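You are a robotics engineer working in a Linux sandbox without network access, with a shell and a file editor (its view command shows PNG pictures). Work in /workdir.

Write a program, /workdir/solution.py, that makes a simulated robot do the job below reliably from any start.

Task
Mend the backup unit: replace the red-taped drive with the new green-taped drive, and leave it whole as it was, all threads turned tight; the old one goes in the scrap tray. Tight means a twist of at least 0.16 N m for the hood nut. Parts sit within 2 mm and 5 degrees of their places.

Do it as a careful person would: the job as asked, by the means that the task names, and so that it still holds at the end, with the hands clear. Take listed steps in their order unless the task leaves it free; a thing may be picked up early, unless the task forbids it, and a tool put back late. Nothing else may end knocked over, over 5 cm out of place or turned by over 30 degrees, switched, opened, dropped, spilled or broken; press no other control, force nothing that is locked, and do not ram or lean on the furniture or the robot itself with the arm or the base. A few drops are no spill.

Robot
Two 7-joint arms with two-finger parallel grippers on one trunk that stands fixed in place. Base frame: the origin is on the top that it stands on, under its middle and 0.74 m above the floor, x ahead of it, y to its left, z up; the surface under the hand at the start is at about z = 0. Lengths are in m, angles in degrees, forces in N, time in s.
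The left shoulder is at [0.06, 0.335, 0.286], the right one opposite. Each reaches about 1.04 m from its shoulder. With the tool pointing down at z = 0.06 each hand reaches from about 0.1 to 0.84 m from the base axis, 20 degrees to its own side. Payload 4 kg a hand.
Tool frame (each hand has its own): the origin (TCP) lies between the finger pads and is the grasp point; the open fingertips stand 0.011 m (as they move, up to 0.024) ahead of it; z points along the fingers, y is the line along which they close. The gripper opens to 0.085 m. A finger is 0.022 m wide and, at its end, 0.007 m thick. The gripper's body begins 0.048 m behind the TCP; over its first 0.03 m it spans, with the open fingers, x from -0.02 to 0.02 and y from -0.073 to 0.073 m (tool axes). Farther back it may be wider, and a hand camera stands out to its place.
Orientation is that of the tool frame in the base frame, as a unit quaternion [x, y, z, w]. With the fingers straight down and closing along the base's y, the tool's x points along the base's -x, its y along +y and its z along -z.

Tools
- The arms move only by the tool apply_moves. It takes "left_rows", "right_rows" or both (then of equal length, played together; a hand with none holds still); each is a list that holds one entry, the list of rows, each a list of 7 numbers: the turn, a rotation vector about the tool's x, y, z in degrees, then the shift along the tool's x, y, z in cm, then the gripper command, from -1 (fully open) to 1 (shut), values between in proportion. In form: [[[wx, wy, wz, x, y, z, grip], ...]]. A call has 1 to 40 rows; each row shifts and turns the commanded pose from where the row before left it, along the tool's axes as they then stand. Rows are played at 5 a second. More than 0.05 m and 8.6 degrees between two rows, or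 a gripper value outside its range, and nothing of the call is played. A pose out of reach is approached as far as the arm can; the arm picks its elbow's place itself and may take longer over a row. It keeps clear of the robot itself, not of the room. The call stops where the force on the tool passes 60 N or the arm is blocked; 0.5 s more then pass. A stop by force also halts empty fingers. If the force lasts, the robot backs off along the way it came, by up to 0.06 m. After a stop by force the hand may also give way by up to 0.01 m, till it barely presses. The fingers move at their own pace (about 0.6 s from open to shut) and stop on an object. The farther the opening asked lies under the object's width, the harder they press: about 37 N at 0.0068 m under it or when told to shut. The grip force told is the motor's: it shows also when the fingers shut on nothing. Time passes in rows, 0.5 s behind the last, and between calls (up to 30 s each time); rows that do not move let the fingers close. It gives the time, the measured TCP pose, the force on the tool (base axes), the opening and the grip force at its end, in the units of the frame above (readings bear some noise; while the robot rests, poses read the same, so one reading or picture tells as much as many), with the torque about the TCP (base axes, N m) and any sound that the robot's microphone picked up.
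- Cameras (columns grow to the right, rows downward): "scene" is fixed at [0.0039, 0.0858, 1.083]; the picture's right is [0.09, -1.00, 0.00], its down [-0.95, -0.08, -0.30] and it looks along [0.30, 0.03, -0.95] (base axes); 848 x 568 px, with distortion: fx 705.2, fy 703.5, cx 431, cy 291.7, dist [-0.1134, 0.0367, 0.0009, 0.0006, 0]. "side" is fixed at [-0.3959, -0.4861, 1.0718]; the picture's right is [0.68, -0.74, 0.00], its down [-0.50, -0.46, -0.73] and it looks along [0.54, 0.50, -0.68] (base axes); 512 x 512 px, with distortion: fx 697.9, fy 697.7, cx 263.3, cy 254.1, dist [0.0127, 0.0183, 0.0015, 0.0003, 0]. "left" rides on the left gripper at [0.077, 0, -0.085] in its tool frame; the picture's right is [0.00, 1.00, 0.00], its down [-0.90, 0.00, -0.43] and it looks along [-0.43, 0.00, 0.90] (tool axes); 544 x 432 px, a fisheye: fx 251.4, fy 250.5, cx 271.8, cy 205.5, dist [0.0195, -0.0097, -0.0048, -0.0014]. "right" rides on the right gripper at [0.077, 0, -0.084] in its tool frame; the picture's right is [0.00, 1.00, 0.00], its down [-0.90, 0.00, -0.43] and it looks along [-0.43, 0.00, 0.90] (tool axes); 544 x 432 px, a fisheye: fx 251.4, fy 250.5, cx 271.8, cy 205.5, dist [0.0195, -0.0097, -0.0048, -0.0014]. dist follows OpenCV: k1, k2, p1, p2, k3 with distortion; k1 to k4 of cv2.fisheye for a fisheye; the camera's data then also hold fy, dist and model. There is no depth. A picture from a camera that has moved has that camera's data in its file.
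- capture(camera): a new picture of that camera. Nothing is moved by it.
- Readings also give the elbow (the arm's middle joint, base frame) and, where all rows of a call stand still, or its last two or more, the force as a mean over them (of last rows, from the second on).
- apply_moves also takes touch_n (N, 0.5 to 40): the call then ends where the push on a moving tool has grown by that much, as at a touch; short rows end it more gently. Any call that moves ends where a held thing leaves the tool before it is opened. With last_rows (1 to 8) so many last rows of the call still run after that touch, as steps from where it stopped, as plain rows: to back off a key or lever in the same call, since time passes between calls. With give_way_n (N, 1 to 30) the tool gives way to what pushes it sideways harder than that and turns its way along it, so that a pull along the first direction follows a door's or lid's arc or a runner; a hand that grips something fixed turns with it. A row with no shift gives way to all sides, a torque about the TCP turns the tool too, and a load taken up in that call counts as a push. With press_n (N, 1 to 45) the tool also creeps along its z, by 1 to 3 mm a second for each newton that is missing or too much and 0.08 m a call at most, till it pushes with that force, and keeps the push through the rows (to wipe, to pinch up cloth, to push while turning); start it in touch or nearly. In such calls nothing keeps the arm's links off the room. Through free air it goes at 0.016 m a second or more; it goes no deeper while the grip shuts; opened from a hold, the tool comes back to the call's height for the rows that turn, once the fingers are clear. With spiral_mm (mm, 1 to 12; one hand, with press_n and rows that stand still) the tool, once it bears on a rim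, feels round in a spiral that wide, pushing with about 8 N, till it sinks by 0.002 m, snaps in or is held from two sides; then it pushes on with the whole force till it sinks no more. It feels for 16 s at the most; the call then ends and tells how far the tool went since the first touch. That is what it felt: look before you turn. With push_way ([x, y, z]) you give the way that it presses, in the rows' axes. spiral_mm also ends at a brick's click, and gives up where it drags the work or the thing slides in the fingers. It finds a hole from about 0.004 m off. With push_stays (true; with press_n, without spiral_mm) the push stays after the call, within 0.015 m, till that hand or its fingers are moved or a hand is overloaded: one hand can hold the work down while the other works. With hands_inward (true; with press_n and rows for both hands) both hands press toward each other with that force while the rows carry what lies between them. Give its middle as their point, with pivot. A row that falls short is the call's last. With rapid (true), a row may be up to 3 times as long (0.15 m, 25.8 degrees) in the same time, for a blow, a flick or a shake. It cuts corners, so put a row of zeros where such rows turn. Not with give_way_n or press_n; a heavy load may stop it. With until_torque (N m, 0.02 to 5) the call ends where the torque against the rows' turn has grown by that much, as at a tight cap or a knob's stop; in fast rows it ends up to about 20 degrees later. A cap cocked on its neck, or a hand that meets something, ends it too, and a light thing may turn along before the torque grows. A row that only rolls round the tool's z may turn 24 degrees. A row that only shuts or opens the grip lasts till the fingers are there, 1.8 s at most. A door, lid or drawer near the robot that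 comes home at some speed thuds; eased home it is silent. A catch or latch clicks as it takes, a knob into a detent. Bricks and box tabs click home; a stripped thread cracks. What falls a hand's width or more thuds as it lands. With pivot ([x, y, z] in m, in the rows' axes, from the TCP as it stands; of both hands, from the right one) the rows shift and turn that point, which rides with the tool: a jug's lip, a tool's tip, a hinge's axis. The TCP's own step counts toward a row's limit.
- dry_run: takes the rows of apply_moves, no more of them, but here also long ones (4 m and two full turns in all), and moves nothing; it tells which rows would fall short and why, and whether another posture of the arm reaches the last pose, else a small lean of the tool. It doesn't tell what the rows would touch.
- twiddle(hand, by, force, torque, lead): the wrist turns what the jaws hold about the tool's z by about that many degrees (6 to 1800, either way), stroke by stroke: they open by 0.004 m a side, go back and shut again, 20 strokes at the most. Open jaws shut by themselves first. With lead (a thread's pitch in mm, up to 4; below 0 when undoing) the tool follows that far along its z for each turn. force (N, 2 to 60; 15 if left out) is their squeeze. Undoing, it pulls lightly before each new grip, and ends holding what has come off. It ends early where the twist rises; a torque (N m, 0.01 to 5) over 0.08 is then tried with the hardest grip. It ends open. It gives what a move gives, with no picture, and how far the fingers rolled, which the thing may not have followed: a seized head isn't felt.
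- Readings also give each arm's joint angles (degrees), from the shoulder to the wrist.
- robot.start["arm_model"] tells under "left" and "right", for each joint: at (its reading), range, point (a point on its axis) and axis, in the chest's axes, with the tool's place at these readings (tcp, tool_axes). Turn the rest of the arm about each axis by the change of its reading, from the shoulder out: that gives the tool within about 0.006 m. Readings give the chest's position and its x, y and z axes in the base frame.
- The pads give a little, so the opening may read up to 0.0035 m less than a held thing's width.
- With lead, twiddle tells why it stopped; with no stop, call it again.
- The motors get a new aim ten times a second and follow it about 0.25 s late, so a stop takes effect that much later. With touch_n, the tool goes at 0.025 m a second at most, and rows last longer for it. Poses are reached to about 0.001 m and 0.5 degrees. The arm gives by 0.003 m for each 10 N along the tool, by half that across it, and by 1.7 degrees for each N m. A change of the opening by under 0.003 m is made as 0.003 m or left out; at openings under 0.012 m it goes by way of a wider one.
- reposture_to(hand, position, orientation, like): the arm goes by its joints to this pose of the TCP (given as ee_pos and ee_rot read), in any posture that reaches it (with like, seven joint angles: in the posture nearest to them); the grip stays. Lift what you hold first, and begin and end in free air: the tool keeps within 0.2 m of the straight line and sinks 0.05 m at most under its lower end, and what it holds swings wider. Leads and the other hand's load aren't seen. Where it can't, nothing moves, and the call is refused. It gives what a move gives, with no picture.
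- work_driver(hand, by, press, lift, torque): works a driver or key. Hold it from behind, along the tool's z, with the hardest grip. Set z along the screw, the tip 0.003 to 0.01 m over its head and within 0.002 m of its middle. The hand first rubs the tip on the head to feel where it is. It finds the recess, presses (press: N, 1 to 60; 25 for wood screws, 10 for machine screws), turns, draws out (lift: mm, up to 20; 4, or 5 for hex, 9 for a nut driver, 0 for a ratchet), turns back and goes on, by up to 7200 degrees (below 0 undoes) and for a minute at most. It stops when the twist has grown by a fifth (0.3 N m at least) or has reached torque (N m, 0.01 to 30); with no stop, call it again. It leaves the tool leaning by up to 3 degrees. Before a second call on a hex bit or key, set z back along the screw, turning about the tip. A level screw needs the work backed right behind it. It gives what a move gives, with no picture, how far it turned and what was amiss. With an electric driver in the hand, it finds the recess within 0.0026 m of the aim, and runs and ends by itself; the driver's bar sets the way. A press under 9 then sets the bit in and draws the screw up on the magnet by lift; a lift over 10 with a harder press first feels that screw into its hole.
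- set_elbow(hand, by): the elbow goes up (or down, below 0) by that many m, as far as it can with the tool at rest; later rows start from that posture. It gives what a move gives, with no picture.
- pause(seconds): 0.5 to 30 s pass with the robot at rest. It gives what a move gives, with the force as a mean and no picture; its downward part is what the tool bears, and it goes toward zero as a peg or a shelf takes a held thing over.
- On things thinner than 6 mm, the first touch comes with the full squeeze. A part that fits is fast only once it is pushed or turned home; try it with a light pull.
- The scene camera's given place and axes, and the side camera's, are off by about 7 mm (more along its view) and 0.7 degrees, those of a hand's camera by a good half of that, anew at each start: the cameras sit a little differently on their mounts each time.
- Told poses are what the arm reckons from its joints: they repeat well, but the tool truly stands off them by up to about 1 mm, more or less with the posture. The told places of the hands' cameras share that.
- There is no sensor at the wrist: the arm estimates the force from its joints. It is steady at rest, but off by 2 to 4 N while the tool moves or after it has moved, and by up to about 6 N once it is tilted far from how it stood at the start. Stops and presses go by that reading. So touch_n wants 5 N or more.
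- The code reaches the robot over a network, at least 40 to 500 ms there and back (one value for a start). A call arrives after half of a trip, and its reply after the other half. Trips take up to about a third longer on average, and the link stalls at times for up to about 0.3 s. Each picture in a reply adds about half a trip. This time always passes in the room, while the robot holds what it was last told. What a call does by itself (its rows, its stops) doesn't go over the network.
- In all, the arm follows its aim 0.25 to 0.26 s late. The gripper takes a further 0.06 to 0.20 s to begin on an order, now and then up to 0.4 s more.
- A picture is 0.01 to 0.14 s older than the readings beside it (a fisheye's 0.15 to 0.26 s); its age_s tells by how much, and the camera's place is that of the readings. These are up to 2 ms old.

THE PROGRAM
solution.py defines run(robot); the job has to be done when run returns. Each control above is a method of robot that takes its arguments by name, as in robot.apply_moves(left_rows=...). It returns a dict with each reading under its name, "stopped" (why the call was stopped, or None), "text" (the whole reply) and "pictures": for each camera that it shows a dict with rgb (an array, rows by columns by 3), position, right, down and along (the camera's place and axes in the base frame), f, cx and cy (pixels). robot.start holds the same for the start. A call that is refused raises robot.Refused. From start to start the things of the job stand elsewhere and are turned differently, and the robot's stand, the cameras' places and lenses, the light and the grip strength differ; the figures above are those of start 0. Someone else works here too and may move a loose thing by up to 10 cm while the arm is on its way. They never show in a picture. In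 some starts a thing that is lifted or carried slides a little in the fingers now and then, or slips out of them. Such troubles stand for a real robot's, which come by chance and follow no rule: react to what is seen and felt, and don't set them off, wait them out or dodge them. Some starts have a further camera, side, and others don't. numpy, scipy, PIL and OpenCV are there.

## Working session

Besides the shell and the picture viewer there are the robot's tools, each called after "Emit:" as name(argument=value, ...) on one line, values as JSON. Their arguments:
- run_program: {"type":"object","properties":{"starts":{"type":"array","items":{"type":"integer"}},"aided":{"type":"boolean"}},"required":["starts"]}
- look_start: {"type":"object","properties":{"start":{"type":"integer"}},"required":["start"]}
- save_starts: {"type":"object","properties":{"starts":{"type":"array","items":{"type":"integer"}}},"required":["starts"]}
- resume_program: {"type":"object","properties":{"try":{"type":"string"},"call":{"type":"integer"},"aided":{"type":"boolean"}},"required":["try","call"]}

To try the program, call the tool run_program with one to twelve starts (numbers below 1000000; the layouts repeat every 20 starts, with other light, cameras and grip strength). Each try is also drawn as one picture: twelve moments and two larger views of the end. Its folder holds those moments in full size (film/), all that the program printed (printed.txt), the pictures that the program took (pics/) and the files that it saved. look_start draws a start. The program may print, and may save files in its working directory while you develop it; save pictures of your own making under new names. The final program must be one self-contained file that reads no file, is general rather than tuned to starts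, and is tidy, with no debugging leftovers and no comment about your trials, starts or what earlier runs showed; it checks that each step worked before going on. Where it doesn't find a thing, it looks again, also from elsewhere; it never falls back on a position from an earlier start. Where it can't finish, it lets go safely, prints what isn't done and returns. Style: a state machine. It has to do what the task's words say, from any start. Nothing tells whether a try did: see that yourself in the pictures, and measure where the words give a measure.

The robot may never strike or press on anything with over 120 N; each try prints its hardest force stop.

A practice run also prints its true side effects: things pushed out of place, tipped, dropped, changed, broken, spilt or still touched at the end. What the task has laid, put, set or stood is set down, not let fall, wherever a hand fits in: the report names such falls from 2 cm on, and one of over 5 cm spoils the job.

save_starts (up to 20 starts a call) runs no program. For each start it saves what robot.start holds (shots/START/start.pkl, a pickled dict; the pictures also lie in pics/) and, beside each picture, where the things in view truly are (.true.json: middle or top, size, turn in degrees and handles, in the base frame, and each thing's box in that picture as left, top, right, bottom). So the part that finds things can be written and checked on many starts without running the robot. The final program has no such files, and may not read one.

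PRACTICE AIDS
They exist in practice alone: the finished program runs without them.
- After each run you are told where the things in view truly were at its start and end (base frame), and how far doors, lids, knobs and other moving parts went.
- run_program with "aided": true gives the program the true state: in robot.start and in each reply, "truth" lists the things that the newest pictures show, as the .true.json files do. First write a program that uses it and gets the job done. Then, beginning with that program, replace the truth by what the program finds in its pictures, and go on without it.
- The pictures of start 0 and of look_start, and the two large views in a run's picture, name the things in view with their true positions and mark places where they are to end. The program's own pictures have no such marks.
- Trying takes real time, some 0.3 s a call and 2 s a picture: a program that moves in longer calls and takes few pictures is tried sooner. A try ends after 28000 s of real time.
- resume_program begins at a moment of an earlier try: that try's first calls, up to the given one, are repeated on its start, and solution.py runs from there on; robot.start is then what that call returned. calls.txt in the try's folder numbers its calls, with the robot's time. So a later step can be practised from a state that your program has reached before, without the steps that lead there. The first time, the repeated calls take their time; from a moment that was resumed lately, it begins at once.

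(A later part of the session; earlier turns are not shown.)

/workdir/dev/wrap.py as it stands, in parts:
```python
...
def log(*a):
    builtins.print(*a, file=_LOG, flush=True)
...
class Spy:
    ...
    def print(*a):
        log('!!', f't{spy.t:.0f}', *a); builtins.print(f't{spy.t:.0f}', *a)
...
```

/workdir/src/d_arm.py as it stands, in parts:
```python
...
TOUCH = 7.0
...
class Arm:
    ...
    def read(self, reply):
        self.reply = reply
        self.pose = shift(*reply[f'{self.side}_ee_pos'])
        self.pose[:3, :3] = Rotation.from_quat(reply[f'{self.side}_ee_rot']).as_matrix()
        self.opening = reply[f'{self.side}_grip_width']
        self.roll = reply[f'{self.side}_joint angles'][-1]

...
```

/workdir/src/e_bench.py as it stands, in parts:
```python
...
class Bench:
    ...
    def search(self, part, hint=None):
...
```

Emit:
run_program(starts=[60,61,62,66,67,69,72,73,74,75,76,78], aided=true)

```text
start 60: the program ran to its end; ended at 884 s after 287 calls; force stops 0; side effects: none; picture: runs/021_start60/film.png
truly, at the start (base frame, m): black hood middle [0.29, 0.15, 0.123], turned -90.0 degrees; green-taped drive middle [0.325, 0.0, 0.058], turned -90.0 degrees; hood nut middle [0.29, 0.216, 0.141], turned -90.0 degrees; hood nut middle [0.29, 0.084, 0.141], turned -90.0 degrees; scrap top [0.325, -0.135, 0.012], turned -90.0 degrees; drive leaflet middle [0.624, 0.362, 0.133], turned -93.0 degrees; scrap tray middle [0.325, -0.135, 0.026], turned -90.0 degrees; rumpled work t-shirt middle [0.592, -0.057, 0.044], its own corners (two of the hem, then the upper outer ends) [[0.498, -0.065, 0.003], [0.602, -0.039, 0.002], [0.511, -0.186, 0.012], [0.523, 0.002, 0.001]], the middle of its top edge [0.702, -0.089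, 0.005], 12% lying open; backup unit case middle [0.29, 0.15, 0.077], turned -90.0 degrees; teal work board middle [0.345, 0.15, 0.019], turned -90.0 degrees
truly, at the end (base frame, m): clamp bar middle [0.447, -0.029, 0.013], turned -90.0 degrees; black hood middle [0.415, 0.147, 0.045], turned -90.0 degrees; blue-taped drive middle [0.29, 0.196, 0.07], turned -90.0 degrees; blue-taped drive middle [0.29, 0.166, 0.07], turned -90.0 degrees; blue-taped drive middle [0.29, 0.106, 0.07], turned -90.0 degrees; green-taped drive middle [0.29, 0.136, 0.07], turned -90.0 degrees; hood nut middle [0.302, 0.283, 0.016], turned -92.0 degrees; hood nut middle [0.231, -0.038, 0.016], turned 175.0 degrees; red-taped drive middle [0.325, -0.145, 0.017], turned 71.0 degrees; scrap top [0.325, -0.135, 0.012], turned -90.0 degrees; backup unit case middle [0.29, 0.151, 0.077], turned -90.0 degrees; teal work board middle [0.345, 0.15, 0.019], turned -90.0 degrees; scrap tray middle [0.325, -0.135, 0.026], turned -90.0 degrees; rumpled work t-shirt middle [0.592, -0.057, 0.044], its own corners (two of the hem, then the upper outer ends) [[0.498, -0.065, 0.003], [0.602, -0.039, 0.002], [0.511, -0.186, 0.012], [0.523, 0.002, 0.001]], the middle of its top edge [0.702, -0.089, 0.005], 12% lying open
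t768 fit new drive: DROPPED
t831 fit new drive: the arm did not get there (out of reach)
t848 fit new drive: the arm did not get there (out of reach)
t864 fit new drive: the arm did not get there (out of reach)
t881 fit new drive: the arm did not get there (out of reach)
t884 Not done: fit new drive, fit bar, fit hood, fit left nut, fit right nut, check result

start 61: the program ran to its end; ended at 846 s after 255 calls; force stops 0; side effects: bu failed was dropped, not set down; picture: runs/021_start61/film.png
truly, at the start (base frame, m): black hood middle [0.29, 0.2, 0.123], turned -90.0 degrees; green-taped drive middle [0.325, 0.05, 0.058], turned -90.0 degrees; hood nut middle [0.29, 0.266, 0.141], turned -90.0 degrees; hood nut middle [0.29, 0.134, 0.141], turned -90.0 degrees; scrap top [0.325, -0.085, 0.012], turned -90.0 degrees; scrap tray middle [0.325, -0.085, 0.026], turned -90.0 degrees; backup unit case middle [0.29, 0.2, 0.077], turned -90.0 degrees; teal work board middle [0.345, 0.2, 0.019], turned -90.0 degrees; rumpled work t-shirt middle [0.592, -0.007, 0.044], its own corners (two of the hem, then the upper outer ends) [[0.498, -0.015, 0.003], [0.602, 0.011, 0.002], [0.511, -0.136, 0.012], [0.523, 0.052, 0.001]], the middle of its top edge [0.702, -0.039, 0.005], 12% lying open; drive leaflet middle [0.599, 0.445, 0.133], turned -89.0 degrees
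truly, at the end (base frame, m): clamp bar middle [0.447, 0.018, 0.013], turned -91.0 degrees; black hood middle [0.414, 0.197, 0.045], turned -90.0 degrees; blue-taped drive middle [0.29, 0.245, 0.07], turned -90.0 degrees; blue-taped drive middle [0.29, 0.215, 0.07], turned -90.0 degrees; blue-taped drive middle [0.29, 0.155, 0.07], turned -90.0 degrees; green-taped drive middle [0.325, 0.05, 0.058], turned -90.0 degrees; hood nut middle [0.231, -0.06, 0.016], turned 178.0 degrees; hood nut middle [0.23, 0.004, 0.016], turned 177.0 degrees; red-taped drive middle [0.309, -0.039, 0.035], turned 90.0 degrees; scrap top [0.325, -0.085, 0.012], turned -90.0 degrees; scrap tray middle [0.325, -0.085, 0.026], turned -90.0 degrees; backup unit case middle [0.29, 0.2, 0.077], turned -90.0 degrees; teal work board middle [0.345, 0.2, 0.019], turned -90.0 degrees; rumpled work t-shirt middle [0.592, -0.007, 0.044], its own corners (two of the hem, then the upper outer ends) [[0.498, -0.015, 0.003], [0.602, 0.011, 0.002], [0.511, -0.136, 0.012], [0.523, 0.052, 0.001]], the middle of its top edge [0.702, -0.039, 0.005], 12% lying open; folded work t-shirt middle [0.394, -0.389, 0.029], turned -89.0 degrees
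t694 remove bar: DROPPED
t763 scrap old drive: DROPPED
t793 scrap old drive: there is no way to move the red-taped drive
t809 scrap old drive: there is no way to move the red-taped drive
t826 scrap old drive: there is no way to move the red-taped drive
t842 scrap old drive: there is no way to move the red-taped drive
t846 Not done: scrap old drive, fit new drive, fit bar, fit hood, fit left nut, fit right nut, check result

start 62: the program ran to its end; ended at 1190 s after 489 calls; force stops 0; side effects: none; picture: runs/021_start62/film.png
truly, at the start (base frame, m): black hood middle [0.29, 0.1, 0.123], turned -90.0 degrees; green-taped drive middle [0.325, -0.05, 0.058], turned -90.0 degrees; hood nut middle [0.29, 0.166, 0.141], turned -90.0 degrees; hood nut middle [0.29, 0.034, 0.141], turned -90.0 degrees; scrap top [0.325, -0.185, 0.012], turned -90.0 degrees; scrap tray middle [0.325, -0.185, 0.026], turned -90.0 degrees; backup unit case middle [0.29, 0.1, 0.077], turned -90.0 degrees; rumpled work t-shirt middle [0.592, -0.107, 0.044], its own corners (two of the hem, then the upper outer ends) [[0.498, -0.115, 0.003], [0.602, -0.089, 0.002], [0.511, -0.236, 0.012], [0.523, -0.048, 0.001]], the middle of its top edge [0.702, -0.139, 0.005], 12% lying open; teal work board middle [0.345, 0.1, 0.019], turned -90.0 degrees; drive leaflet middle [0.616, 0.284, 0.133], turned -95.0 degrees
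truly, at the end (base frame, m): clamp bar middle [0.302, 0.279, 0.013], turned -90.0 degrees; black hood middle [0.415, 0.098, 0.045], turned -90.0 degrees; blue-taped drive middle [0.289, 0.145, 0.07], turned -90.0 degrees; blue-taped drive middle [0.289, 0.115, 0.07], turned -90.0 degrees; blue-taped drive middle [0.29, 0.055, 0.07], turned -90.0 degrees; green-taped drive middle [0.437, 0.248, 0.013], turned 65.0 degrees; hood nut middle [0.357, 0.232, 0.016], turned -91.0 degrees; hood nut middle [0.445, -0.016, 0.016], turned -99.0 degrees; red-taped drive middle [0.325, -0.195, 0.017], turned 74.0 degrees; scrap top [0.325, -0.185, 0.012], turned -90.0 degrees; backup unit case middle [0.29, 0.1, 0.077], turned -90.0 degrees; teal work board middle [0.345, 0.1, 0.019], turned -90.0 degrees; drive leaflet middle [0.616, 0.284, 0.133], turned -95.0 degrees; rumpled work t-shirt middle [0.592, -0.107, 0.044], its own corners (two of the hem, then the upper outer ends) [[0.498, -0.115, 0.003], [0.602, -0.089, 0.002], [0.511, -0.236, 0.012], [0.523, -0.048, 0.001]], the middle of its top edge [0.702, -0.139, 0.005], 12% lying open
t329 remove right nut: DROPPED
t669 remove bar: DROPPED
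t732 scrap old drive: DROPPED
t821 fit new drive: DROPPED
t927 fit new drive: the green-taped drive cannot be taken the right way
t1017 fit new drive: the green-taped drive cannot be taken the right way
t1102 fit new drive: the green-taped drive cannot be taken the right way
t1186 fit new drive: the green-taped drive cannot be taken the right way
t1190 Not done: fit new drive, fit bar, fit hood, fit left nut, fit right nut, check result

start 66: the program ran to its end; ended at 797 s after 259 calls; force stops 0; side effects: none; picture: runs/021_start66/film.png
truly, at the start (base frame, m): black hood middle [0.24, 0.15, 0.123], turned -90.0 degrees; green-taped drive middle [0.275, 0.0, 0.058], turned -90.0 degrees; hood nut middle [0.24, 0.216, 0.141], turned -90.0 degrees; hood nut middle [0.24, 0.084, 0.141], turned -90.0 degrees; scrap top [0.275, -0.135, 0.012], turned -90.0 degrees; drive leaflet middle [0.565, 0.335, 0.133], turned -94.0 degrees; rumpled work t-shirt middle [0.542, -0.057, 0.044], its own corners (two of the hem, then the upper outer ends) [[0.448, -0.065, 0.003], [0.552, -0.039, 0.002], [0.461, -0.186, 0.012], [0.473, 0.002, 0.001]], the middle of its top edge [0.652, -0.089, 0.005], 12% lying open; scrap tray middle [0.275, -0.135, 0.026], turned -90.0 degrees; backup unit case middle [0.24, 0.15, 0.077], turned -90.0 degrees; teal work board middle [0.295, 0.15, 0.019], turned -90.0 degrees
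truly, at the end (base frame, m): clamp bar middle [0.397, -0.031, 0.013], turned -90.0 degrees; black hood middle [0.364, 0.145, 0.045], turned -90.0 degrees; blue-taped drive middle [0.24, 0.195, 0.07], turned -90.0 degrees; blue-taped drive middle [0.24, 0.165, 0.07], turned -90.0 degrees; blue-taped drive middle [0.24, 0.105, 0.07], turned -90.0 degrees; green-taped drive middle [0.275, 0.0, 0.058], turned -90.0 degrees; hood nut middle [0.301, 0.283, 0.016], turned -91.0 degrees; hood nut middle [0.179, -0.038, 0.016], turned -168.0 degrees; red-taped drive middle [0.367, 0.27, 0.058], turned 137.0 degrees; scrap top [0.275, -0.135, 0.012], turned -90.0 degrees; backup unit case middle [0.24, 0.15, 0.077], turned -90.0 degrees; teal work board middle [0.295, 0.15, 0.019], turned -90.0 degrees; drive leaflet middle [0.565, 0.335, 0.133], turned -94.0 degrees; rumpled work t-shirt middle [0.542, -0.057, 0.044], its own corners (two of the hem, then the upper outer ends) [[0.448, -0.065, 0.003], [0.552, -0.039, 0.002], [0.461, -0.186, 0.012], [0.473, 0.002, 0.001]], the middle of its top edge [0.652, -0.089, 0.005], 12% lying open
t636 remove bar: DROPPED
t718 scrap old drive: DROPPED
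t789 scrap old drive: the part slipped out of the fingers
t793 recover: the arm did not get there (out of reach)
t794 recover: the arm did not get there (out of reach)
t794 recover: the arm did not get there (out of reach)
t797 Not done: scrap old drive, fit new drive, fit bar, fit hood, fit left nut, fit right nut, check result

start 67: the program ran to its end; ended at 1799 s after 772 calls; force stops 0; side effects: none; picture: runs/021_start67/film.png
truly, at the start (base frame, m): black hood middle [0.29, 0.0, 0.123], turned -90.0 degrees; green-taped drive middle [0.325, -0.15, 0.058], turned -90.0 degrees; hood nut middle [0.29, 0.066, 0.141], turned -90.0 degrees; hood nut middle [0.29, -0.066, 0.141], turned -90.0 degrees; scrap top [0.325, -0.285, 0.012], turned -90.0 degrees; backup unit case middle [0.29, 0.0, 0.077], turned -90.0 degrees; scrap tray middle [0.325, -0.285, 0.026], turned -90.0 degrees; teal work board middle [0.345, 0.0, 0.019], turned -90.0 degrees; drive leaflet middle [0.627, 0.183, 0.133], turned -90.0 degrees; rumpled work t-shirt middle [0.592, -0.207, 0.044], its own corners (two of the hem, then the upper outer ends) [[0.498, -0.215, 0.003], [0.602, -0.189, 0.002], [0.511, -0.336, 0.012], [0.523, -0.148, 0.001]], the middle of its top edge [0.702, -0.239, 0.005], 12% lying open
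truly, at the end (base frame, m): black hood middle [0.29, -0.001, 0.123], turned -90.0 degrees; green-taped drive middle [0.29, -0.015, 0.07], turned -90.0 degrees; hood nut middle [0.29, 0.066, 0.146], turned -112.0 degrees; hood nut middle [0.29, -0.066, 0.141], turned 158.0 degrees; red-taped drive middle [0.325, -0.286, 0.017], turned -99.0 degrees; scrap top [0.325, -0.285, 0.012], turned -90.0 degrees; scrap tray middle [0.325, -0.285, 0.026], turned -90.0 degrees; rumpled work t-shirt middle [0.592, -0.207, 0.044], its own corners (two of the hem, then the upper outer ends) [[0.498, -0.215, 0.003], [0.602, -0.189, 0.002], [0.511, -0.336, 0.012], [0.523, -0.148, 0.001]], the middle of its top edge [0.702, -0.239, 0.005], 12% lying open; backup unit case middle [0.29, 0.0, 0.077], turned -90.0 degrees; folded work t-shirt middle [0.394, -0.589, 0.029], turned -89.0 degrees; teal work board middle [0.345, 0.0, 0.019], turned -90.0 degrees; folded work t-shirt middle [0.411, -0.584, 0.009], turned -91.0 degrees
t314 remove right nut: DROPPED
t603 remove left nut: DROPPED
t672 remove bar: DROPPED
t733 scrap old drive: DROPPED
t824 fit new drive: DROPPED
t1036 recover: the green-taped drive is not to be found
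t1252 recover: the green-taped drive is not to be found
t1542 fit bar: DROPPED
t1614 fit hood: DROPPED
t1668 fit left nut: the fingers met something on their way to the left hood nut
t1680 fit left nut: the fingers met something on their way to the left hood nut
t1691 fit left nut: the fingers met something on their way to the left hood nut
t1798 The backup unit is mended.

start 69: the program ran to its end; ended at 661 s after 159 calls; force stops 0; side effects: none; picture: runs/021_start69/film.png
truly, at the start (base frame, m): black hood middle [0.29, 0.1, 0.123], turned -90.0 degrees; green-taped drive middle [0.325, -0.05, 0.058], turned -90.0 degrees; hood nut middle [0.29, 0.166, 0.141], turned -90.0 degrees; hood nut middle [0.29, 0.034, 0.141], turned -90.0 degrees; scrap top [0.325, -0.185, 0.012], turned -90.0 degrees; scrap tray middle [0.325, -0.185, 0.026], turned -90.0 degrees; backup unit case middle [0.29, 0.1, 0.077], turned -90.0 degrees; rumpled work t-shirt middle [0.592, -0.107, 0.044], its own corners (two of the hem, then the upper outer ends) [[0.498, -0.115, 0.003], [0.602, -0.089, 0.002], [0.511, -0.236, 0.012], [0.523, -0.048, 0.001]], the middle of its top edge [0.702, -0.139, 0.005], 12% lying open; teal work board middle [0.345, 0.1, 0.019], turned -90.0 degrees; drive leaflet middle [0.632, 0.234, 0.133], turned -89.0 degrees
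truly, at the end (base frame, m): clamp bar middle [0.291, 0.1, 0.125], turned -90.0 degrees; black hood middle [0.389, 0.385, 0.054], turned -180.0 degrees; blue-taped drive middle [0.29, 0.145, 0.07], turned -90.0 degrees; blue-taped drive middle [0.29, 0.115, 0.07], turned -90.0 degrees; blue-taped drive middle [0.29, 0.055, 0.07], turned -90.0 degrees; green-taped drive middle [0.325, -0.05, 0.058], turned -90.0 degrees; hood nut middle [0.357, 0.232, 0.016], turned -90.0 degrees; hood nut middle [0.446, -0.016, 0.016], turned -111.0 degrees; red-taped drive middle [0.29, 0.085, 0.07], turned -90.0 degrees; scrap top [0.325, -0.185, 0.012], turned -90.0 degrees; backup unit case middle [0.29, 0.1, 0.077], turned -90.0 degrees; teal work board middle [0.345, 0.1, 0.019], turned -90.0 degrees; drive leaflet middle [0.632, 0.234, 0.133], turned -89.0 degrees
t601 remove hood: DROPPED
t657 remove hood: the arm did not get there (out of reach)
t658 recover: the arm did not get there (out of reach)
t658 recover: the arm did not get there (out of reach)
t659 recover: the arm did not get there (out of reach)
t661 Not done: remove hood, remove bar, scrap old drive, fit new drive, fit bar, fit hood, fit left nut, fit right nut, check result

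start 72: the program ran to its end; ended at 379 s after 106 calls; force stops 0; side effects: none; picture: runs/021_start72/film.png
truly, at the start (base frame, m): black hood middle [0.24, 0.15, 0.123], turned -90.0 degrees; green-taped drive middle [0.275, 0.0, 0.058], turned -90.0 degrees; hood nut middle [0.24, 0.216, 0.141], turned -90.0 degrees; hood nut middle [0.24, 0.084, 0.141], turned -90.0 degrees; scrap top [0.275, -0.135, 0.012], turned -90.0 degrees; rumpled work t-shirt middle [0.542, -0.057, 0.044], its own corners (two of the hem, then the upper outer ends) [[0.448, -0.065, 0.003], [0.552, -0.039, 0.002], [0.461, -0.186, 0.012], [0.473, 0.002, 0.001]], the middle of its top edge [0.652, -0.089, 0.005], 12% lying open; drive leaflet middle [0.572, 0.268, 0.133], turned -88.0 degrees; scrap tray middle [0.275, -0.135, 0.026], turned -90.0 degrees; teal work board middle [0.295, 0.15, 0.019], turned -90.0 degrees; backup unit case middle [0.24, 0.15, 0.077], turned -90.0 degrees
truly, at the end (base frame, m): black hood middle [0.24, 0.15, 0.123], turned -90.0 degrees; green-taped drive middle [0.275, 0.0, 0.058], turned -90.0 degrees; hood nut middle [0.24, 0.216, 0.141], turned -90.0 degrees; hood nut middle [0.221, 0.041, 0.016], turned -12.0 degrees; scrap top [0.275, -0.135, 0.012], turned -90.0 degrees; backup unit case middle [0.24, 0.15, 0.077], turned -90.0 degrees; teal work board middle [0.295, 0.15, 0.019], turned -90.0 degrees; scrap tray middle [0.275, -0.135, 0.026], turned -90.0 degrees; rumpled work t-shirt middle [0.542, -0.057, 0.044], its own corners (two of the hem, then the upper outer ends) [[0.448, -0.065, 0.003], [0.552, -0.039, 0.002], [0.461, -0.186, 0.012], [0.473, 0.002, 0.001]], the middle of its top edge [0.652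, -0.089, 0.005], 12% lying open
t333 remove right nut: DROPPED
t354 remove right nut: there is no way to move the right hood nut
t361 remove right nut: there is no way to move the right hood nut
t368 remove right nut: there is no way to move the right hood nut
t376 remove right nut: there is no way to move the right hood nut
t379 Not done: remove right nut, remove left nut, remove hood, remove bar, scrap old drive, fit new drive, fit bar, fit hood, fit left nut, fit right nut, check result

start 73: the program ran to its end; ended at 925 s after 341 calls; force stops 0; side effects: none; picture: runs/021_start73/film.png
truly, at the start (base frame, m): black hood middle [0.29, 0.2, 0.123], turned -90.0 degrees; green-taped drive middle [0.325, 0.05, 0.058], turned -90.0 degrees; hood nut middle [0.29, 0.266, 0.141], turned -90.0 degrees; hood nut middle [0.29, 0.134, 0.141], turned -90.0 degrees; scrap top [0.325, -0.085, 0.012], turned -90.0 degrees; backup unit case middle [0.29, 0.2, 0.077], turned -90.0 degrees; scrap tray middle [0.325, -0.085, 0.026], turned -90.0 degrees; teal work board middle [0.345, 0.2, 0.019], turned -90.0 degrees; rumpled work t-shirt middle [0.592, -0.007, 0.044], its own corners (two of the hem, then the upper outer ends) [[0.498, -0.015, 0.003], [0.602, 0.011, 0.002], [0.511, -0.136, 0.012], [0.523, 0.052, 0.001]], the middle of its top edge [0.702, -0.039, 0.005], 12% lying open; drive leaflet middle [0.63, 0.403, 0.133], turned -91.0 degrees
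truly, at the end (base frame, m): clamp bar middle [0.446, 0.029, 0.013], turned -90.0 degrees; black hood middle [0.415, 0.205, 0.045], turned -90.0 degrees; blue-taped drive middle [0.29, 0.245, 0.07], turned -90.0 degrees; blue-taped drive middle [0.29, 0.215, 0.07], turned -90.0 degrees; blue-taped drive middle [0.29, 0.155, 0.07], turned -90.0 degrees; green-taped drive middle [0.29, 0.185, 0.07], turned -90.0 degrees; hood nut middle [0.251, 0.061, 0.016], turned -119.0 degrees; hood nut middle [0.276, 0.089, 0.016], turned -7.0 degrees; red-taped drive middle [0.326, -0.093, 0.017], turned 72.0 degrees; scrap top [0.325, -0.085, 0.012], turned -90.0 degrees; backup unit case middle [0.29, 0.2, 0.077], turned -90.0 degrees; teal work board middle [0.345, 0.2, 0.019], turned -90.0 degrees; scrap tray middle [0.325, -0.085, 0.026], turned -90.0 degrees; rumpled work t-shirt middle [0.592, -0.007, 0.044], its own corners (two of the hem, then the upper outer ends) [[0.498, -0.015, 0.003], [0.602, 0.011, 0.002], [0.511, -0.136, 0.012], [0.523, 0.052, 0.001]], the middle of its top edge [0.702, -0.039, 0.005], 12% lying open
t324 remove right nut: DROPPED
t602 remove left nut: DROPPED
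t637 remove hood: DROPPED
t696 remove bar: DROPPED
t831 fit new drive: DROPPED
t884 fit new drive: the arm did not get there (out of reach)
t898 fit new drive: the arm did not get there (out of reach)
t913 fit new drive: the arm did not get there (out of reach)
t922 fit new drive: the fingers did not meet the top of the drive
t925 Not done: fit new drive, fit bar, fit hood, fit left nut, fit right nut, check result

start 74: the program ran to its end; ended at 788 s after 229 calls; force stops 0; side effects: none; picture: runs/021_start74/film.png
truly, at the start (base frame, m): black hood middle [0.24, 0.05, 0.123], turned -90.0 degrees; green-taped drive middle [0.275, -0.1, 0.058], turned -90.0 degrees; hood nut middle [0.24, 0.116, 0.141], turned -90.0 degrees; hood nut middle [0.24, -0.016, 0.141], turned -90.0 degrees; scrap top [0.275, -0.235, 0.012], turned -90.0 degrees; drive leaflet middle [0.582, 0.214, 0.133], turned -89.0 degrees; backup unit case middle [0.24, 0.05, 0.077], turned -90.0 degrees; teal work board middle [0.295, 0.05, 0.019], turned -90.0 degrees; rumpled work t-shirt middle [0.542, -0.157, 0.044], its own corners (two of the hem, then the upper outer ends) [[0.448, -0.165, 0.003], [0.552, -0.139, 0.002], [0.461, -0.286, 0.012], [0.473, -0.098, 0.001]], the middle of its top edge [0.652, -0.189, 0.005], 12% lying open; scrap tray middle [0.275, -0.235, 0.026], turned -90.0 degrees
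truly, at the end (base frame, m): clamp bar middle [0.276, 0.23, 0.013], turned -90.0 degrees; black hood middle [0.364, 0.061, 0.045], turned -90.0 degrees; blue-taped drive middle [0.24, 0.095, 0.07], turned -90.0 degrees; blue-taped drive middle [0.24, 0.065, 0.07], turned -90.0 degrees; blue-taped drive middle [0.24, 0.005, 0.07], turned -90.0 degrees; green-taped drive middle [0.161, -0.074, 0.013], turned -10.0 degrees; hood nut middle [0.332, 0.182, 0.016], turned -58.0 degrees; hood nut middle [0.365, -0.056, 0.016], turned -55.0 degrees; red-taped drive middle [0.274, -0.23, 0.017], turned -83.0 degrees; scrap top [0.275, -0.235, 0.012], turned -90.0 degrees; backup unit case middle [0.24, 0.05, 0.077], turned -90.0 degrees; teal work board middle [0.295, 0.05, 0.019], turned -90.0 degrees; scrap tray middle [0.275, -0.235, 0.026], turned -90.0 degrees
t314 remove right nut: DROPPED
t611 remove hood: DROPPED
t755 fit new drive: DROPPED
t781 fit new drive: the arm did not get there (out of reach)
t784 recover: the arm did not get there (out of reach)
t786 recover: the arm did not get there (out of reach)
t786 recover: the arm did not get there (out of reach)
t788 Not done: fit new drive, fit bar, fit hood, fit left nut, fit right nut, check result

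start 75: the program ran to its end; ended at 1512 s after 376 calls; force stops 0; side effects: bu new on the floor; bu failed was dropped, not set down; picture: runs/021_start75/film.png
truly, at the start (base frame, m): black hood middle [0.24, 0.1, 0.123], turned -90.0 degrees; green-taped drive middle [0.275, -0.05, 0.058], turned -90.0 degrees; hood nut middle [0.24, 0.166, 0.141], turned -90.0 degrees; hood nut middle [0.24, 0.034, 0.141], turned -90.0 degrees; scrap top [0.275, -0.185, 0.012], turned -90.0 degrees; drive leaflet middle [0.565, 0.214, 0.133], turned -86.0 degrees; rumpled work t-shirt middle [0.542, -0.107, 0.044], its own corners (two of the hem, then the upper outer ends) [[0.448, -0.115, 0.003], [0.552, -0.089, 0.002], [0.461, -0.236, 0.012], [0.473, -0.048, 0.001]], the middle of its top edge [0.652, -0.139, 0.005], 12% lying open; scrap tray middle [0.275, -0.185, 0.026], turned -90.0 degrees; backup unit case middle [0.24, 0.1, 0.077], turned -90.0 degrees; teal work board middle [0.295, 0.1, 0.019], turned -90.0 degrees
truly, at the end (base frame, m): clamp bar middle [0.331, 0.267, 0.013], turned 40.0 degrees; black hood middle [0.364, 0.104, 0.045], turned -90.0 degrees; blue-taped drive middle [0.24, 0.145, 0.07], turned -90.0 degrees; blue-taped drive middle [0.24, 0.115, 0.07], turned -90.0 degrees; blue-taped drive middle [0.24, 0.055, 0.07], turned -90.0 degrees; green-taped drive middle [-0.835, 0.565, -0.735], turned 84.0 degrees; hood nut middle [0.357, 0.232, 0.016], turned 50.0 degrees; hood nut middle [0.389, -0.007, 0.016], turned -93.0 degrees; red-taped drive middle [0.281, -0.16, 0.017], turned -92.0 degrees; scrap top [0.275, -0.185, 0.012], turned -90.0 degrees; backup unit case middle [0.24, 0.1, 0.077], turned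 -90.0 degrees; teal work board middle [0.295, 0.1, 0.019], turned -90.0 degrees; scrap tray middle [0.275, -0.185, 0.026], turned -90.0 degrees; drive leaflet middle [0.565, 0.214, 0.133], turned -86.0 degrees
t587 remove left nut: the part slipped out of the fingers
t1027 remove left nut: the left hood nut does not come off
t1105 remove hood: DROPPED
t1146 remove bar: DROPPED
t1222 scrap old drive: DROPPED
t1274 fit new drive: DROPPED
t1406 recover: the green-taped drive is not to be found
t1495 fit new drive: there is no way to move the green-taped drive
t1502 fit new drive: there is no way to move the green-taped drive
t1508 fit new drive: there is no way to move the green-taped drive
t1512 Not done: fit new drive, fit bar, fit hood, fit left nut, fit right nut, check result

start 76: the program ran to its end; ended at 823 s after 252 calls; force stops 0; side effects: none; picture: runs/021_start76/film.png
truly, at the start (base frame, m): black hood middle [0.29, 0.15, 0.123], turned -90.0 degrees; green-taped drive middle [0.325, 0.0, 0.058], turned -90.0 degrees; hood nut middle [0.29, 0.216, 0.141], turned -90.0 degrees; hood nut middle [0.29, 0.084, 0.141], turned -90.0 degrees; scrap top [0.325, -0.135, 0.012], turned -90.0 degrees; drive leaflet middle [0.62, 0.321, 0.133], turned -89.0 degrees; backup unit case middle [0.29, 0.15, 0.077], turned -90.0 degrees; scrap tray middle [0.325, -0.135, 0.026], turned -90.0 degrees; teal work board middle [0.345, 0.15, 0.019], turned -90.0 degrees; rumpled work t-shirt middle [0.592, -0.057, 0.044], its own corners (two of the hem, then the upper outer ends) [[0.498, -0.065, 0.003], [0.602, -0.039, 0.002], [0.511, -0.186, 0.012], [0.523, 0.002, 0.001]], the middle of its top edge [0.702, -0.089, 0.005], 12% lying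 open
truly, at the end (base frame, m): clamp bar middle [0.299, 0.148, 0.132], turned -90.0 degrees; black hood middle [0.39, 0.362, 0.045], turned 0.0 degrees; blue-taped drive middle [0.29, 0.195, 0.07], turned -90.0 degrees; blue-taped drive middle [0.29, 0.165, 0.07], turned -90.0 degrees; blue-taped drive middle [0.29, 0.105, 0.07], turned -90.0 degrees; green-taped drive middle [0.325, 0.0, 0.058], turned -90.0 degrees; hood nut middle [0.302, 0.282, 0.016], turned -93.0 degrees; hood nut middle [0.262, 0.024, 0.016], turned -44.0 degrees; red-taped drive middle [0.29, 0.135, 0.07], turned -90.0 degrees; scrap top [0.325, -0.135, 0.012], turned -90.0 degrees; backup unit case middle [0.29, 0.15, 0.077], turned -90.0 degrees; teal work board middle [0.345, 0.15, 0.019], turned -90.0 degrees; scrap tray middle [0.325, -0.135, 0.026], turned -90.0 degrees; rumpled work t-shirt middle [0.592, -0.057, 0.044], its own corners (two of the hem, then the upper outer ends) [[0.498, -0.065, 0.003], [0.602, -0.039, 0.002], [0.511, -0.186, 0.012], [0.523, 0.002, 0.001]], the middle of its top edge [0.702, -0.089, 0.005], 12% lying open; drive leaflet middle [0.62, 0.321, 0.133], turned -89.0 degrees
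t299 remove right nut: DROPPED
t573 remove left nut: DROPPED
t613 remove hood: DROPPED
t693 remove bar: DROPPED
t739 remove bar: there is no way to move the retaining bar
t777 remove bar: there is no way to move the retaining bar
t793 remove bar: there is no way to move the retaining bar
t820 remove bar: there is no way to move the retaining bar
t823 Not done: remove bar, scrap old drive, fit new drive, fit bar, fit hood, fit left nut, fit right nut, check result

start 78: the program ran to its end; ended at 1017 s after 380 calls; force stops 0; side effects: bu failed was dropped, not set down; bu hood was dropped, not set down; bu new was dropped, not set down; picture: runs/021_start78/film.png
truly, at the start (base frame, m): black hood middle [0.29, 0.15, 0.123], turned -90.0 degrees; green-taped drive middle [0.325, 0.0, 0.058], turned -90.0 degrees; hood nut middle [0.29, 0.216, 0.141], turned -90.0 degrees; hood nut middle [0.29, 0.084, 0.141], turned -90.0 degrees; scrap top [0.288, -0.092, 0.012], turned 9.0 degrees; backup unit case middle [0.29, 0.15, 0.077], turned -90.0 degrees; scrap tray middle [0.288, -0.092, 0.026], turned 9.0 degrees; teal work board middle [0.345, 0.15, 0.019], turned -90.0 degrees; drive leaflet middle [0.617, 0.304, 0.133], turned -87.0 degrees; rumpled work t-shirt middle [0.592, -0.057, 0.044], its own corners (two of the hem, then the upper outer ends) [[0.498, -0.065, 0.003], [0.602, -0.039, 0.002], [0.511, -0.186, 0.012], [0.523, 0.002, 0.001]], the middle of its top edge [0.702, -0.089, 0.005], 12% lying open
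truly, at the end (base frame, m): clamp bar middle [0.446, -0.022, 0.013], turned -90.0 degrees; black hood middle [0.408, 0.233, 0.045], turned -89.0 degrees; blue-taped drive middle [0.29, 0.196, 0.07], turned -90.0 degrees; blue-taped drive middle [0.29, 0.166, 0.07], turned -90.0 degrees; blue-taped drive middle [0.29, 0.106, 0.07], turned -90.0 degrees; green-taped drive middle [0.29, 0.136, 0.07], turned -90.0 degrees; hood nut middle [0.399, -0.078, 0.016], turned 157.0 degrees; hood nut middle [0.302, 0.283, 0.016], turned -100.0 degrees; red-taped drive middle [0.287, -0.092, 0.017], turned 173.0 degrees; scrap top [0.288, -0.092, 0.012], turned 9.0 degrees; backup unit case middle [0.29, 0.151, 0.077], turned -90.0 degrees; teal work board middle [0.345, 0.15, 0.019], turned -90.0 degrees; scrap tray middle [0.288, -0.092, 0.026], turned 9.0 degrees; drive leaflet middle [0.617, 0.304, 0.133], turned -87.0 degrees; rumpled work t-shirt middle [0.592, -0.057, 0.044], its own corners (two of the hem, then the upper outer ends) [[0.498, -0.065, 0.003], [0.602, -0.039, 0.002], [0.511, -0.186, 0.012], [0.523, 0.002, 0.001]], the middle of its top edge [0.702, -0.089, 0.005], 12% lying open
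t616 remove hood: DROPPED
t708 scrap old drive: DROPPED
t752 scrap old drive: the part slipped out of the fingers
t753 recover: the part slipped out of the fingers
t837 fit new drive: DROPPED
t970 fit new drive: the arm did not get there (out of reach)
t985 fit new drive: the arm did not get there (out of reach)
t999 fit new drive: the arm did not get there (out of reach)
t1014 fit new drive: the arm did not get there (out of reach)
t1017 Not done: fit new drive, fit bar, fit hood, fit left nut, fit right nut, check result
```

```bash
cd /workdir && cat > lg.py <<'E'
import sys,re
# lg.py run start from_t to_t [calls]
L=open(f'/workdir/runs/{sys.argv[1]}_start{sys.argv[2]}/log.txt').read().split('\n'); t=0; a,b=int(sys.argv[3]),int(sys.argv[4]); calls=len(sys.argv)>5
for l in L:
    m=re.search(r'(?:#\d+|!!|== \w+) t(\d+)',l)
    if m: t=int(m[1])
    if a<=t<=b and (calls or not l.startswith('    #')):
        l=l.replace('apply ','').replace("{'touch_n': 7.0}",'T').replace('right hand out of reach, approached as far as the arm can','OOR').replace(' (right hand): the force on the tool changed by as much as was asked; the commanded pose now lies',' TOUCH').replace('-taped drive','').replace(' (1 is at the shoulder)','').replace("'",'')
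        print(re.sub(r'(\d)\.\d\b(?!\d)',r'\1',l.strip())[:170] if not calls or not l.startswith('    #') else re.sub(r'(\d)\.\d\b(?!\d)',r'\1',l.strip())[:150])
E
python3 lg.py 021 60 768 831 | cut -c1-150; python3 lg.py 021 60 819 831 c; echo; python3 lg.py 021 66 780 794 c; echo; python3 lg.py 021 69 650 658 c; echo;  python3 lg.py 021 74 773 786 c
```

```text
DROP green (324 0 257 h90 l179)
!! t768 fit new drive: DROPPED
== RECOVER t768 #215
SEARCH p66 green q=0.70
cands p67 [((325 -1 8 h89 l0), 0.86), ((325 -1 8 h89 l0), 0.86), ((329 -4 2 h90 l2), 0)]
cands p69 [((325 -0 7 h90 l0), 0.89), ((325 -0 7 h90 l0), 0.86), ((325 -0 7 h90 l0), 0.86)]
searched p69 green (325 -0 7 h90 l0) err=(-0 -0 -0) true yaw -90 tilt 0
== FIT_NEW_DRIVE t781 #222
find p71 green q=0.79 (325 -0 7 h90 l0) err=(0 -0 -0) true yaw -90 tilt 0
take green 0 (324 -0 94 h90 l179)
there p72 green q=0.89 True (325 -0 7 h90 l0) err=(0 -0 -0) true yaw -90 tilt 0
gauge p73 q=0.70 in hand (0 -0 -87 h-0 l0) (325 1 7 h90 l1) err=(0 0 -0) true yaw -90 tilt 0
gauge p74 q=0.71 in hand (0 0 -87 h-0 l0) (289 134 139 h89 l0) err=(-0 -0 -0) true yaw -90 tilt 1
gauge p75 q=0.66 in hand (0 0 -88 h-0 l0) (289 135 20 h90 l0) err=(-0 -0 -0) true yaw -90 tilt 0
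find p77 green q=0.70 (290 135 20 h90 l1) err=(-0 -0 -0) true yaw -90 tilt 0
!! t831 fit new drive: the arm did not get there (out of reach)
== RECOVER t831 #255
#248 t820  p=(290 39 196) w=85/0 F=(1 0 -1) j7=25
#250 t823  p=(290 129 195) w=85/0 F=(1 -0 -2) j7=20
find p77 green q=0.70 (290 135 20 h90 l1) err=(-0 -0 -0) true yaw -90 tilt 0
#252 t825  p=(289 134 162) w=0/18 F=(0 0 -1) j7=19
#253 t828 T p=(290 135 144) w=0/19 F=(0 -0 1) j7=18 stopped in row 9 TOUCH on the rows line, as far along as the tool got
#254 t830 {press_n: 30} p=(290 136 143) w=0/14 F=(-3 -7 30) j7=18 heard: snap
#255 t831  p=(289 134 171) w=0/19 F=(2 0 -1) j7=19
!! t831 fit new drive: the arm did not get there (out of reach)
== RECOVER t831 #255

#247 t782 T p=(363 252 94) w=85/0 F=(0 0 1) j7=29
#248 t783  p=(364 252 95) w=85/0 F=(0 0 0) j7=28
#249 t784  p=(364 252 96) w=70/45 F=(0 0 -0) j7=28
gauge p81 q=0.73 in hand (-0 0 -87 h-179 l0) (364 252 8 h-90 l0) err=(-0 -0 0) true yaw 90 tilt 0
#251 t786  p=(364 252 109) w=70/44 F=(-1 0 -2) j7=28
#252 t789  p=(363 276 140) w=0/36 F=(-3 -4 18) j7=90 stopped in row 12 (right hand): the held thing left the tool; the commanded pose is now the measu
!! t789 scrap old drive: the part slipped out of the fingers
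== RECOVER t789 #252
#253 t790  p=(363 273 171) w=0/36 F=(-1 -1 -0) j7=90
#254 t791  p=(363 274 186) w=0/36 F=(-1 -1 -2) j7=91
SEARCH p81 red q=0.73
#255 t793  p=(363 275 271) w=84/0 F=(-1 -2 1) j7=94 OOR: row 3 (row 3: joint 4 at its end; short by 0.029 m and 0 degrees)
!! t793 recover: the arm did not get there (out of reach)
== RECOVER t793 #255 [red]
#256 t794  p=(363 273 275) w=84/0 F=(-0 -0 0) j7=94 OOR: row 1 (row 1: joint 4 at its end; short by 0.011 m and 0 degrees)
!! t794 recover: the arm did not get there (out of reach)
== RECOVER t794 #256 [red]
#257 t794  p=(362 273 279) w=84/0 F=(0 0 -1) j7=94 OOR: row 1 (row 1: joint 4 at its end; short by 0.007 m and 0 degrees)
!! t794 recover: the arm did not get there (out of reach)

#149 t650  p=(388 319 101) w=80/0 F=(-2 1 0) j7=39
#150 t653  p=(372 258 176) w=85/0 F=(-0 0 2) j7=24
#152 t654  p=(339 275 175) w=85/0 F=(-0 1 1) j7=21
SEARCH p49 hood q=0.00
#154 t657  p=(340 274 285) w=85/0 F=(-0 2 1) j7=24 OOR: row 4 (row 4: joint 4 at its end; short by 0.015 m and 0 degrees)
!! t657 remove hood: the arm did not get there (out of reach)
== RECOVER t657 #154 [hood]
#155 t658  p=(339 274 287) w=85/0 F=(0 0 1) j7=25 OOR: row 1 (row 1: joint 4 at its end; short by 0.012 m and 0 degrees)
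!! t658 recover: the arm did not get there (out of reach)
== RECOVER t658 #155 [hood]
#156 t658  p=(339 273 289) w=85/0 F=(-1 1 0) j7=25 OOR: row 1 (row 1: joint 4 at its end; short by 0.009 m and 0 degrees)
!! t658 recover: the arm did not get there (out of reach)
== RECOVER t658 #156 [hood]

#220 t773  p=(190 -140 120) w=84/0 F=(0 0 2) j7=49
#222 t775  p=(191 -80 119) w=84/0 F=(0 1 -0) j7=46
find p75 green q=0.74 (210 -88 13 h-1 l89) err=(0 -1 0) true yaw -10 tilt 90
take green 3 (120 -64 29 h-14 l135)
#224 t781  p=(102 -58 310) w=84/0 F=(1 1 -1) j7=-133 OOR: row 24 (row 24: the arm would meet the robots body; short by 0.006 m and 6 degrees)
!! t781 fit new drive: the arm did not get there (out of reach)
== RECOVER t781 #224
#225 t784  p=(93 -59 322) w=84/0 F=(-0 1 -1) j7=-125 OOR: row 2 (row 2: the arm would meet the robots body; short by 0.015 m and 0 degrees)
!! t784 recover: the arm did not get there (out of reach)
== RECOVER t784 #225
#226 t786  p=(93 -59 322) w=84/0 F=(-0 1 -1) j7=-125 OOR: row 1 (row 1: the arm would meet the robots body; short by 0.015 m and 0 degrees)
!! t786 recover: the arm did not get there (out of reach)
== RECOVER t786 #226
#227 t786  p=(93 -59 322) w=84/0 F=(-1 1 -1) j7=-125 OOR: row 1 (row 1: the arm would meet the robots body; short by 0.011 m and 0 degrees)
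!! t786 recover: the arm did not get there (out of reach)
```

```bash
cd /workdir && python3 lg.py 021 62 821 900 | grep -v cands | cut -c1-130; echo; python3 lg.py 021 67 824 860 | cut -c1-130 | head -8;  python3 lg.py 021 67 1253 1500 | grep -v cands| cut -c1-130 | head -24; echo; python3 lg.py 021 67 1655 1669 c | cut -c1-130
```

```text
DROP green (290 85 257 h90 l179)
!! t821 fit new drive: DROPPED
== RECOVER t821 #238
SEARCH p80 green q=0.75
searched p83 green (459 -77 20 h-127 l87) err=(1 -0 1) true yaw 44 tilt 90
== FIT_NEW_DRIVE t834 #245
find p85 green q=0.72 (459 -77 21 h-127 l87) err=(1 -0 1) true yaw 44 tilt 90
take green 7 (422 -44 35 h-45 l164)
there p86 green q=0.71 True (459 -77 21 h-127 l87) err=(1 -0 1) true yaw 44 tilt 90
gauge p87 q=0.67 in hand (50 0 -11 h-173 l91) (459 -77 22 h-133 l89) err=(1 -0 1) true yaw 44 tilt 90
gauge p88 q=0.62 in hand (49 0 -11 h-169 l91) (438 298 42 h46 l89) err=(0 1 0) true yaw 139 tilt 91
find p90 green q=0.65 (437 299 12 h95 l89) err=(-0 1 0) true yaw 65 tilt 90
take green 7 (437 249 25 h90 l179)
there p91 green q=0.66 True (437 299 12 h95 l89) err=(-0 1 0) true yaw 65 tilt 90
gauge p92 q=0.54 in hand (49 -0 -12 h9 l89) (437 298 12 h80 l89) err=(0 1 0) true yaw -100 tilt 90
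gauge p93 q=0.61 in hand (49 -0 -12 h42 l89) (437 299 42 h-126 l90) err=(0 1 0) true yaw 78 tilt 91

DROP green (290 -14 227 h89 l179)
!! t824 fit new drive: DROPPED
== RECOVER t824 #266
SEARCH p88 green q=0.77
cands p89 [((285 -32 124 h-148 l90), 0.64), ((286 -50 16 h88 l16), 0.48), ((285 29 125 h-12 l90), 0.46)]
cands p91 [((286 -40 121 h-0 l90), 0), ((286 -40 121 h-0 l90), 0), ((290 -41 127 h0 l92), 0.26)]
cands p92 [((297 24 125 h-111 l90), 0.33), ((281 -43 91 h4 l90), 0), ((293 17 91 h-23 l90), 0)]
cands p94 [((254 13 121 h37 l89), 0.29), ((257 14 121 h34 l89), 0.26), ((289 -40 125 h-95 l89), 0.24)]
SEARCH p170 green q=0.00
searched p205 green (290 5 79 h89 l42) err=(0 0 -1) true yaw -90 tilt 42
== FIT_NEW_DRIVE t1433 #503
find p207 green q=0.78 (290 5 79 h90 l42) err=(-0 0 -0) true yaw -90 tilt 42
take green 3 (284 -46 158 h87 l176)
there p208 green q=0.79 True (290 5 79 h90 l42) err=(-0 0 -0) true yaw -90 tilt 42
gauge p209 q=0.74 in hand (55 0 -76 h0 l43) (289 5 80 h90 l41) err=(0 1 0) true yaw -90 tilt 42
gauge p210 q=0.81 in hand (55 -0 -75 h0 l43) (238 -155 38 h-0 l0) err=(2 0 -0) true yaw 180 tilt 1
find p212 green q=0.93 (236 -156 7 h0 l0) err=(-0 0 -0) true yaw 180 tilt 0
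take green 0 (236 -156 94 h0 l179)
there p213 green q=0.89 True (236 -156 7 h0 l0) err=(-0 0 -0) true yaw 180 tilt 0
gauge p214 q=0.73 in hand (0 0 -86 h0 l0) (237 -156 8 h0 l0) err=(0 0 0) true yaw 180 tilt 0
gauge p215 q=0.79 in hand (0 -0 -92 h-0 l0) (290 -14 133 h90 l0) err=(0 0 -0) true yaw -90 tilt 0
gauge p216 q=0.63 in hand (1 -0 -93 h-0 l1) (290 -14 21 h90 l1) err=(0 -0 0) true yaw -90 tilt 0

#655 t1655  p=(289 -1 206) w=40/0 F=(-2 2 1) j7=-4
#656 t1656  p=(289 -95 235) w=85/0 F=(-2 -0 1) j7=5
#658 t1658  p=(290 -4 235) w=85/0 F=(1 0 1) j7=-2
find p254 hood q=0.83 (290 -0 85 h89 l0) err=(0 -0 -0) true yaw -90 tilt 0
== FIT_LEFT_NUT t1658 #659
#660 t1661  p=(242 35 192) w=85/0 F=(-1 1 2) j7=-12
#662 t1663  p=(242 125 119) w=85/0 F=(-1 2 -0) j7=-17
find p256 left hood nut q=0.97 (237 131 7 h45 l0) err=(0 0 -0) true yaw -96 tilt 0
take left hood nut 0 (237 131 34 h105 l180)
#664 t1665  p=(237 130 79) w=35/0 F=(-1 0 3) j7=-7
there p257 left hood nut q=0.90 True (237 131 7 h45 l0) err=(0 0 -0) true yaw -96 tilt 0
#666 t1668 T p=(238 130 49) w=35/0 F=(-2 2 2) j7=-8 stopped in row 9 TOUCH on the rows line, as far along as the tool got
!! t1668 fit left nut: the fingers met something on their way to the left hood nut
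== RECOVER t1668 #666
```

```bash
cd /workdir && python3 lg.py 021 75 580 700 c | grep -v cands| cut -c1-130 | head -24; echo; python3 lg.py 021 75 1274 1496 | grep -v cands | cut -c1-130; echo;  python3 lg.py 021 76 693 740 | grep -v cands | cut -c1-130; echo; python3 lg.py 021 61 763 794 | cut -c1-130;  python3 lg.py 021 69 601 656 | grep -v cands | cut -c1-130
```

```text
#101 t582 twidd {by: -720, force: 37, torque: 0, lead: -0} p=(240 166 169) w=22/39 F=(0 -0 -1) j7=167 fingers rolled: -180 | stopp
#102 t583  p=(240 166 169) w=22/39 F=(0 -0 -1) j7=167
gauge p31 q=0.84 in hand (-0 0 -26 h-0 l0) (240 166 142 h-89 l0) err=(0 0 -0) true yaw 89 tilt 0
#104 t585  p=(240 166 184) w=22/39 F=(1 -0 1) j7=168
#105 t587  p=(249 171 193) w=0/28 F=(-0 0 0) j7=158 stopped in row 4 (right hand): the held thing left the tool; the commanded pos
!! t587 remove left nut: the part slipped out of the fingers
== RECOVER t587 #105
#106 t589  p=(249 171 239) w=0/28 F=(1 -0 2) j7=160
SEARCH p31 left hood nut q=0.84
#107 t594  p=(249 141 300) w=85/0 F=(-0 0 0) j7=13
#109 t599  p=(240 164 249) w=85/0 F=(0 1 -0) j7=-71
#111 t603  p=(239 134 249) w=85/0 F=(0 -0 0) j7=10
searched p34 left hood nut (240 166 137 h45 l0) err=(0 0 -0) true yaw 83 tilt 0
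== REMOVE_LEFT_NUT t603 #112
#113 t606  p=(240 71 229) w=85/0 F=(0 -0 -1) j7=14
#115 t608  p=(239 161 228) w=85/0 F=(-0 0 1) j7=9
find p36 left hood nut q=0.96 (240 166 137 h45 l0) err=(0 0 -0) true yaw 83 tilt 0
#117 t610  p=(240 166 209) w=35/0 F=(-1 -0 0) j7=9
#118 t613 T p=(240 166 164) w=35/0 F=(-0 0 1) j7=8
#119 t614  p=(240 166 164) w=35/0 F=(-1 0 1) j7=8
#120 t615  p=(241 166 164) w=35/0 F=(-0 0 0) j7=8
#121 t616  p=(240 166 164) w=35/0 F=(0 0 1) j7=8
#122 t617  p=(239 166 164) w=35/0 F=(-0 -0 0) j7=8
#123 t618  p=(240 166 164) w=35/0 F=(-0 -0 0) j7=8

DROP green (240 85 226 h90 l179)
!! t1274 fit new drive: DROPPED
== RECOVER t1274 #281
SEARCH p81 green q=0.73
!! t1406 recover: the green is not to be found
== RECOVER t1406 #329 [green]
SEARCH p104 green q=0.00
searched p119 green (210 165 54 h0 l89) err=(1045 -449 789) true yaw 84 tilt 90
== FIT_NEW_DRIVE t1488 #360
find p121 green q=0.86 (210 162 54 h0 l89) err=(1046 -452 789) true yaw 84 tilt 90
!! t1495 fit new drive: there is no way to move the green
== RECOVER t1495 #364

DROP retaining bar (368 59 189 h90 l179)
!! t693 remove bar: DROPPED
== RECOVER t693 #174
SEARCH p59 retaining bar q=0.94
searched p62 retaining bar (294 147 132 h89 l90) err=(0 -0 0) true yaw -90 tilt 91
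== REMOVE_BAR t704 #181
SEARCH p64 retaining bar q=0.00
searched p72 retaining bar (294 147 132 h89 l90) err=(0 -0 0) true yaw -90 tilt 91
find p72 retaining bar q=0.18 (294 147 132 h89 l90) err=(0 -0 0) true yaw -90 tilt 91
!! t739 remove bar: there is no way to move the retaining bar
== RECOVER t739 #201

DROP red (324 -61 248 h90 l157)
!! t763 scrap old drive: DROPPED
== RECOVER t763 #195
SEARCH p59 red q=0.72
cands p60 [((311 11 22 h-87 l102), 0.66), ((312 11 16 h73 l90), 0.64), ((312 11 16 h76 l90), 0.64)]
cands p62 [((309 8 53 h-88 l111), 0), ((284 9 46 h10 l90), 0.45), ((282 8 46 h14 l89), 0.37)]
searched p62 red (309 8 53 h-88 l111) err=(1 1 0) true yaw 90 tilt 112
== SCRAP_OLD_DRIVE t777 #202
find p64 scrap tray q=0.78 (324 -83 6 h90 l0) err=(-0 1 -1) true yaw -90 tilt 0
find p66 red q=0.80 (310 9 53 h-89 l111) err=(0 1 0) true yaw 90 tilt 112
find p68 red q=0.88 (309 9 53 h-89 l111) err=(0 1 0) true yaw 90 tilt 112
!! t793 scrap old drive: there is no way to move the red
== RECOVER t793 #214
DROP hood (414 95 235 h89 l179)
!! t601 remove hood: DROPPED
== RECOVER t601 #121
SEARCH p37 hood q=0.74
searched p42 hood (311 101 98 h-89 l27) err=(-0 -0 -0) true yaw -90 tilt 29
== REMOVE_HOOD t621 #132
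find p44 hood q=0.83 (311 100 99 h-90 l28) err=(-0 -0 -0) true yaw -90 tilt 29
take hood 1 (331 100 168 h179 l163)
there p45 hood q=0.76 True (311 100 99 h-90 l28) err=(-0 -0 -0) true yaw -90 tilt 29
gauge p46 q=0.71 in hand (39 0 -60 h-89 l45) (311 100 99 h90 l28) err=(-0 -0 0) true yaw -90 tilt 29
gauge p47 q=0.89 in hand (40 0 -60 h-89 l45) (388 421 83 h0 l90) err=(-0 0 -0) true yaw -180 tilt 90
SEARCH p49 hood q=0.00
```

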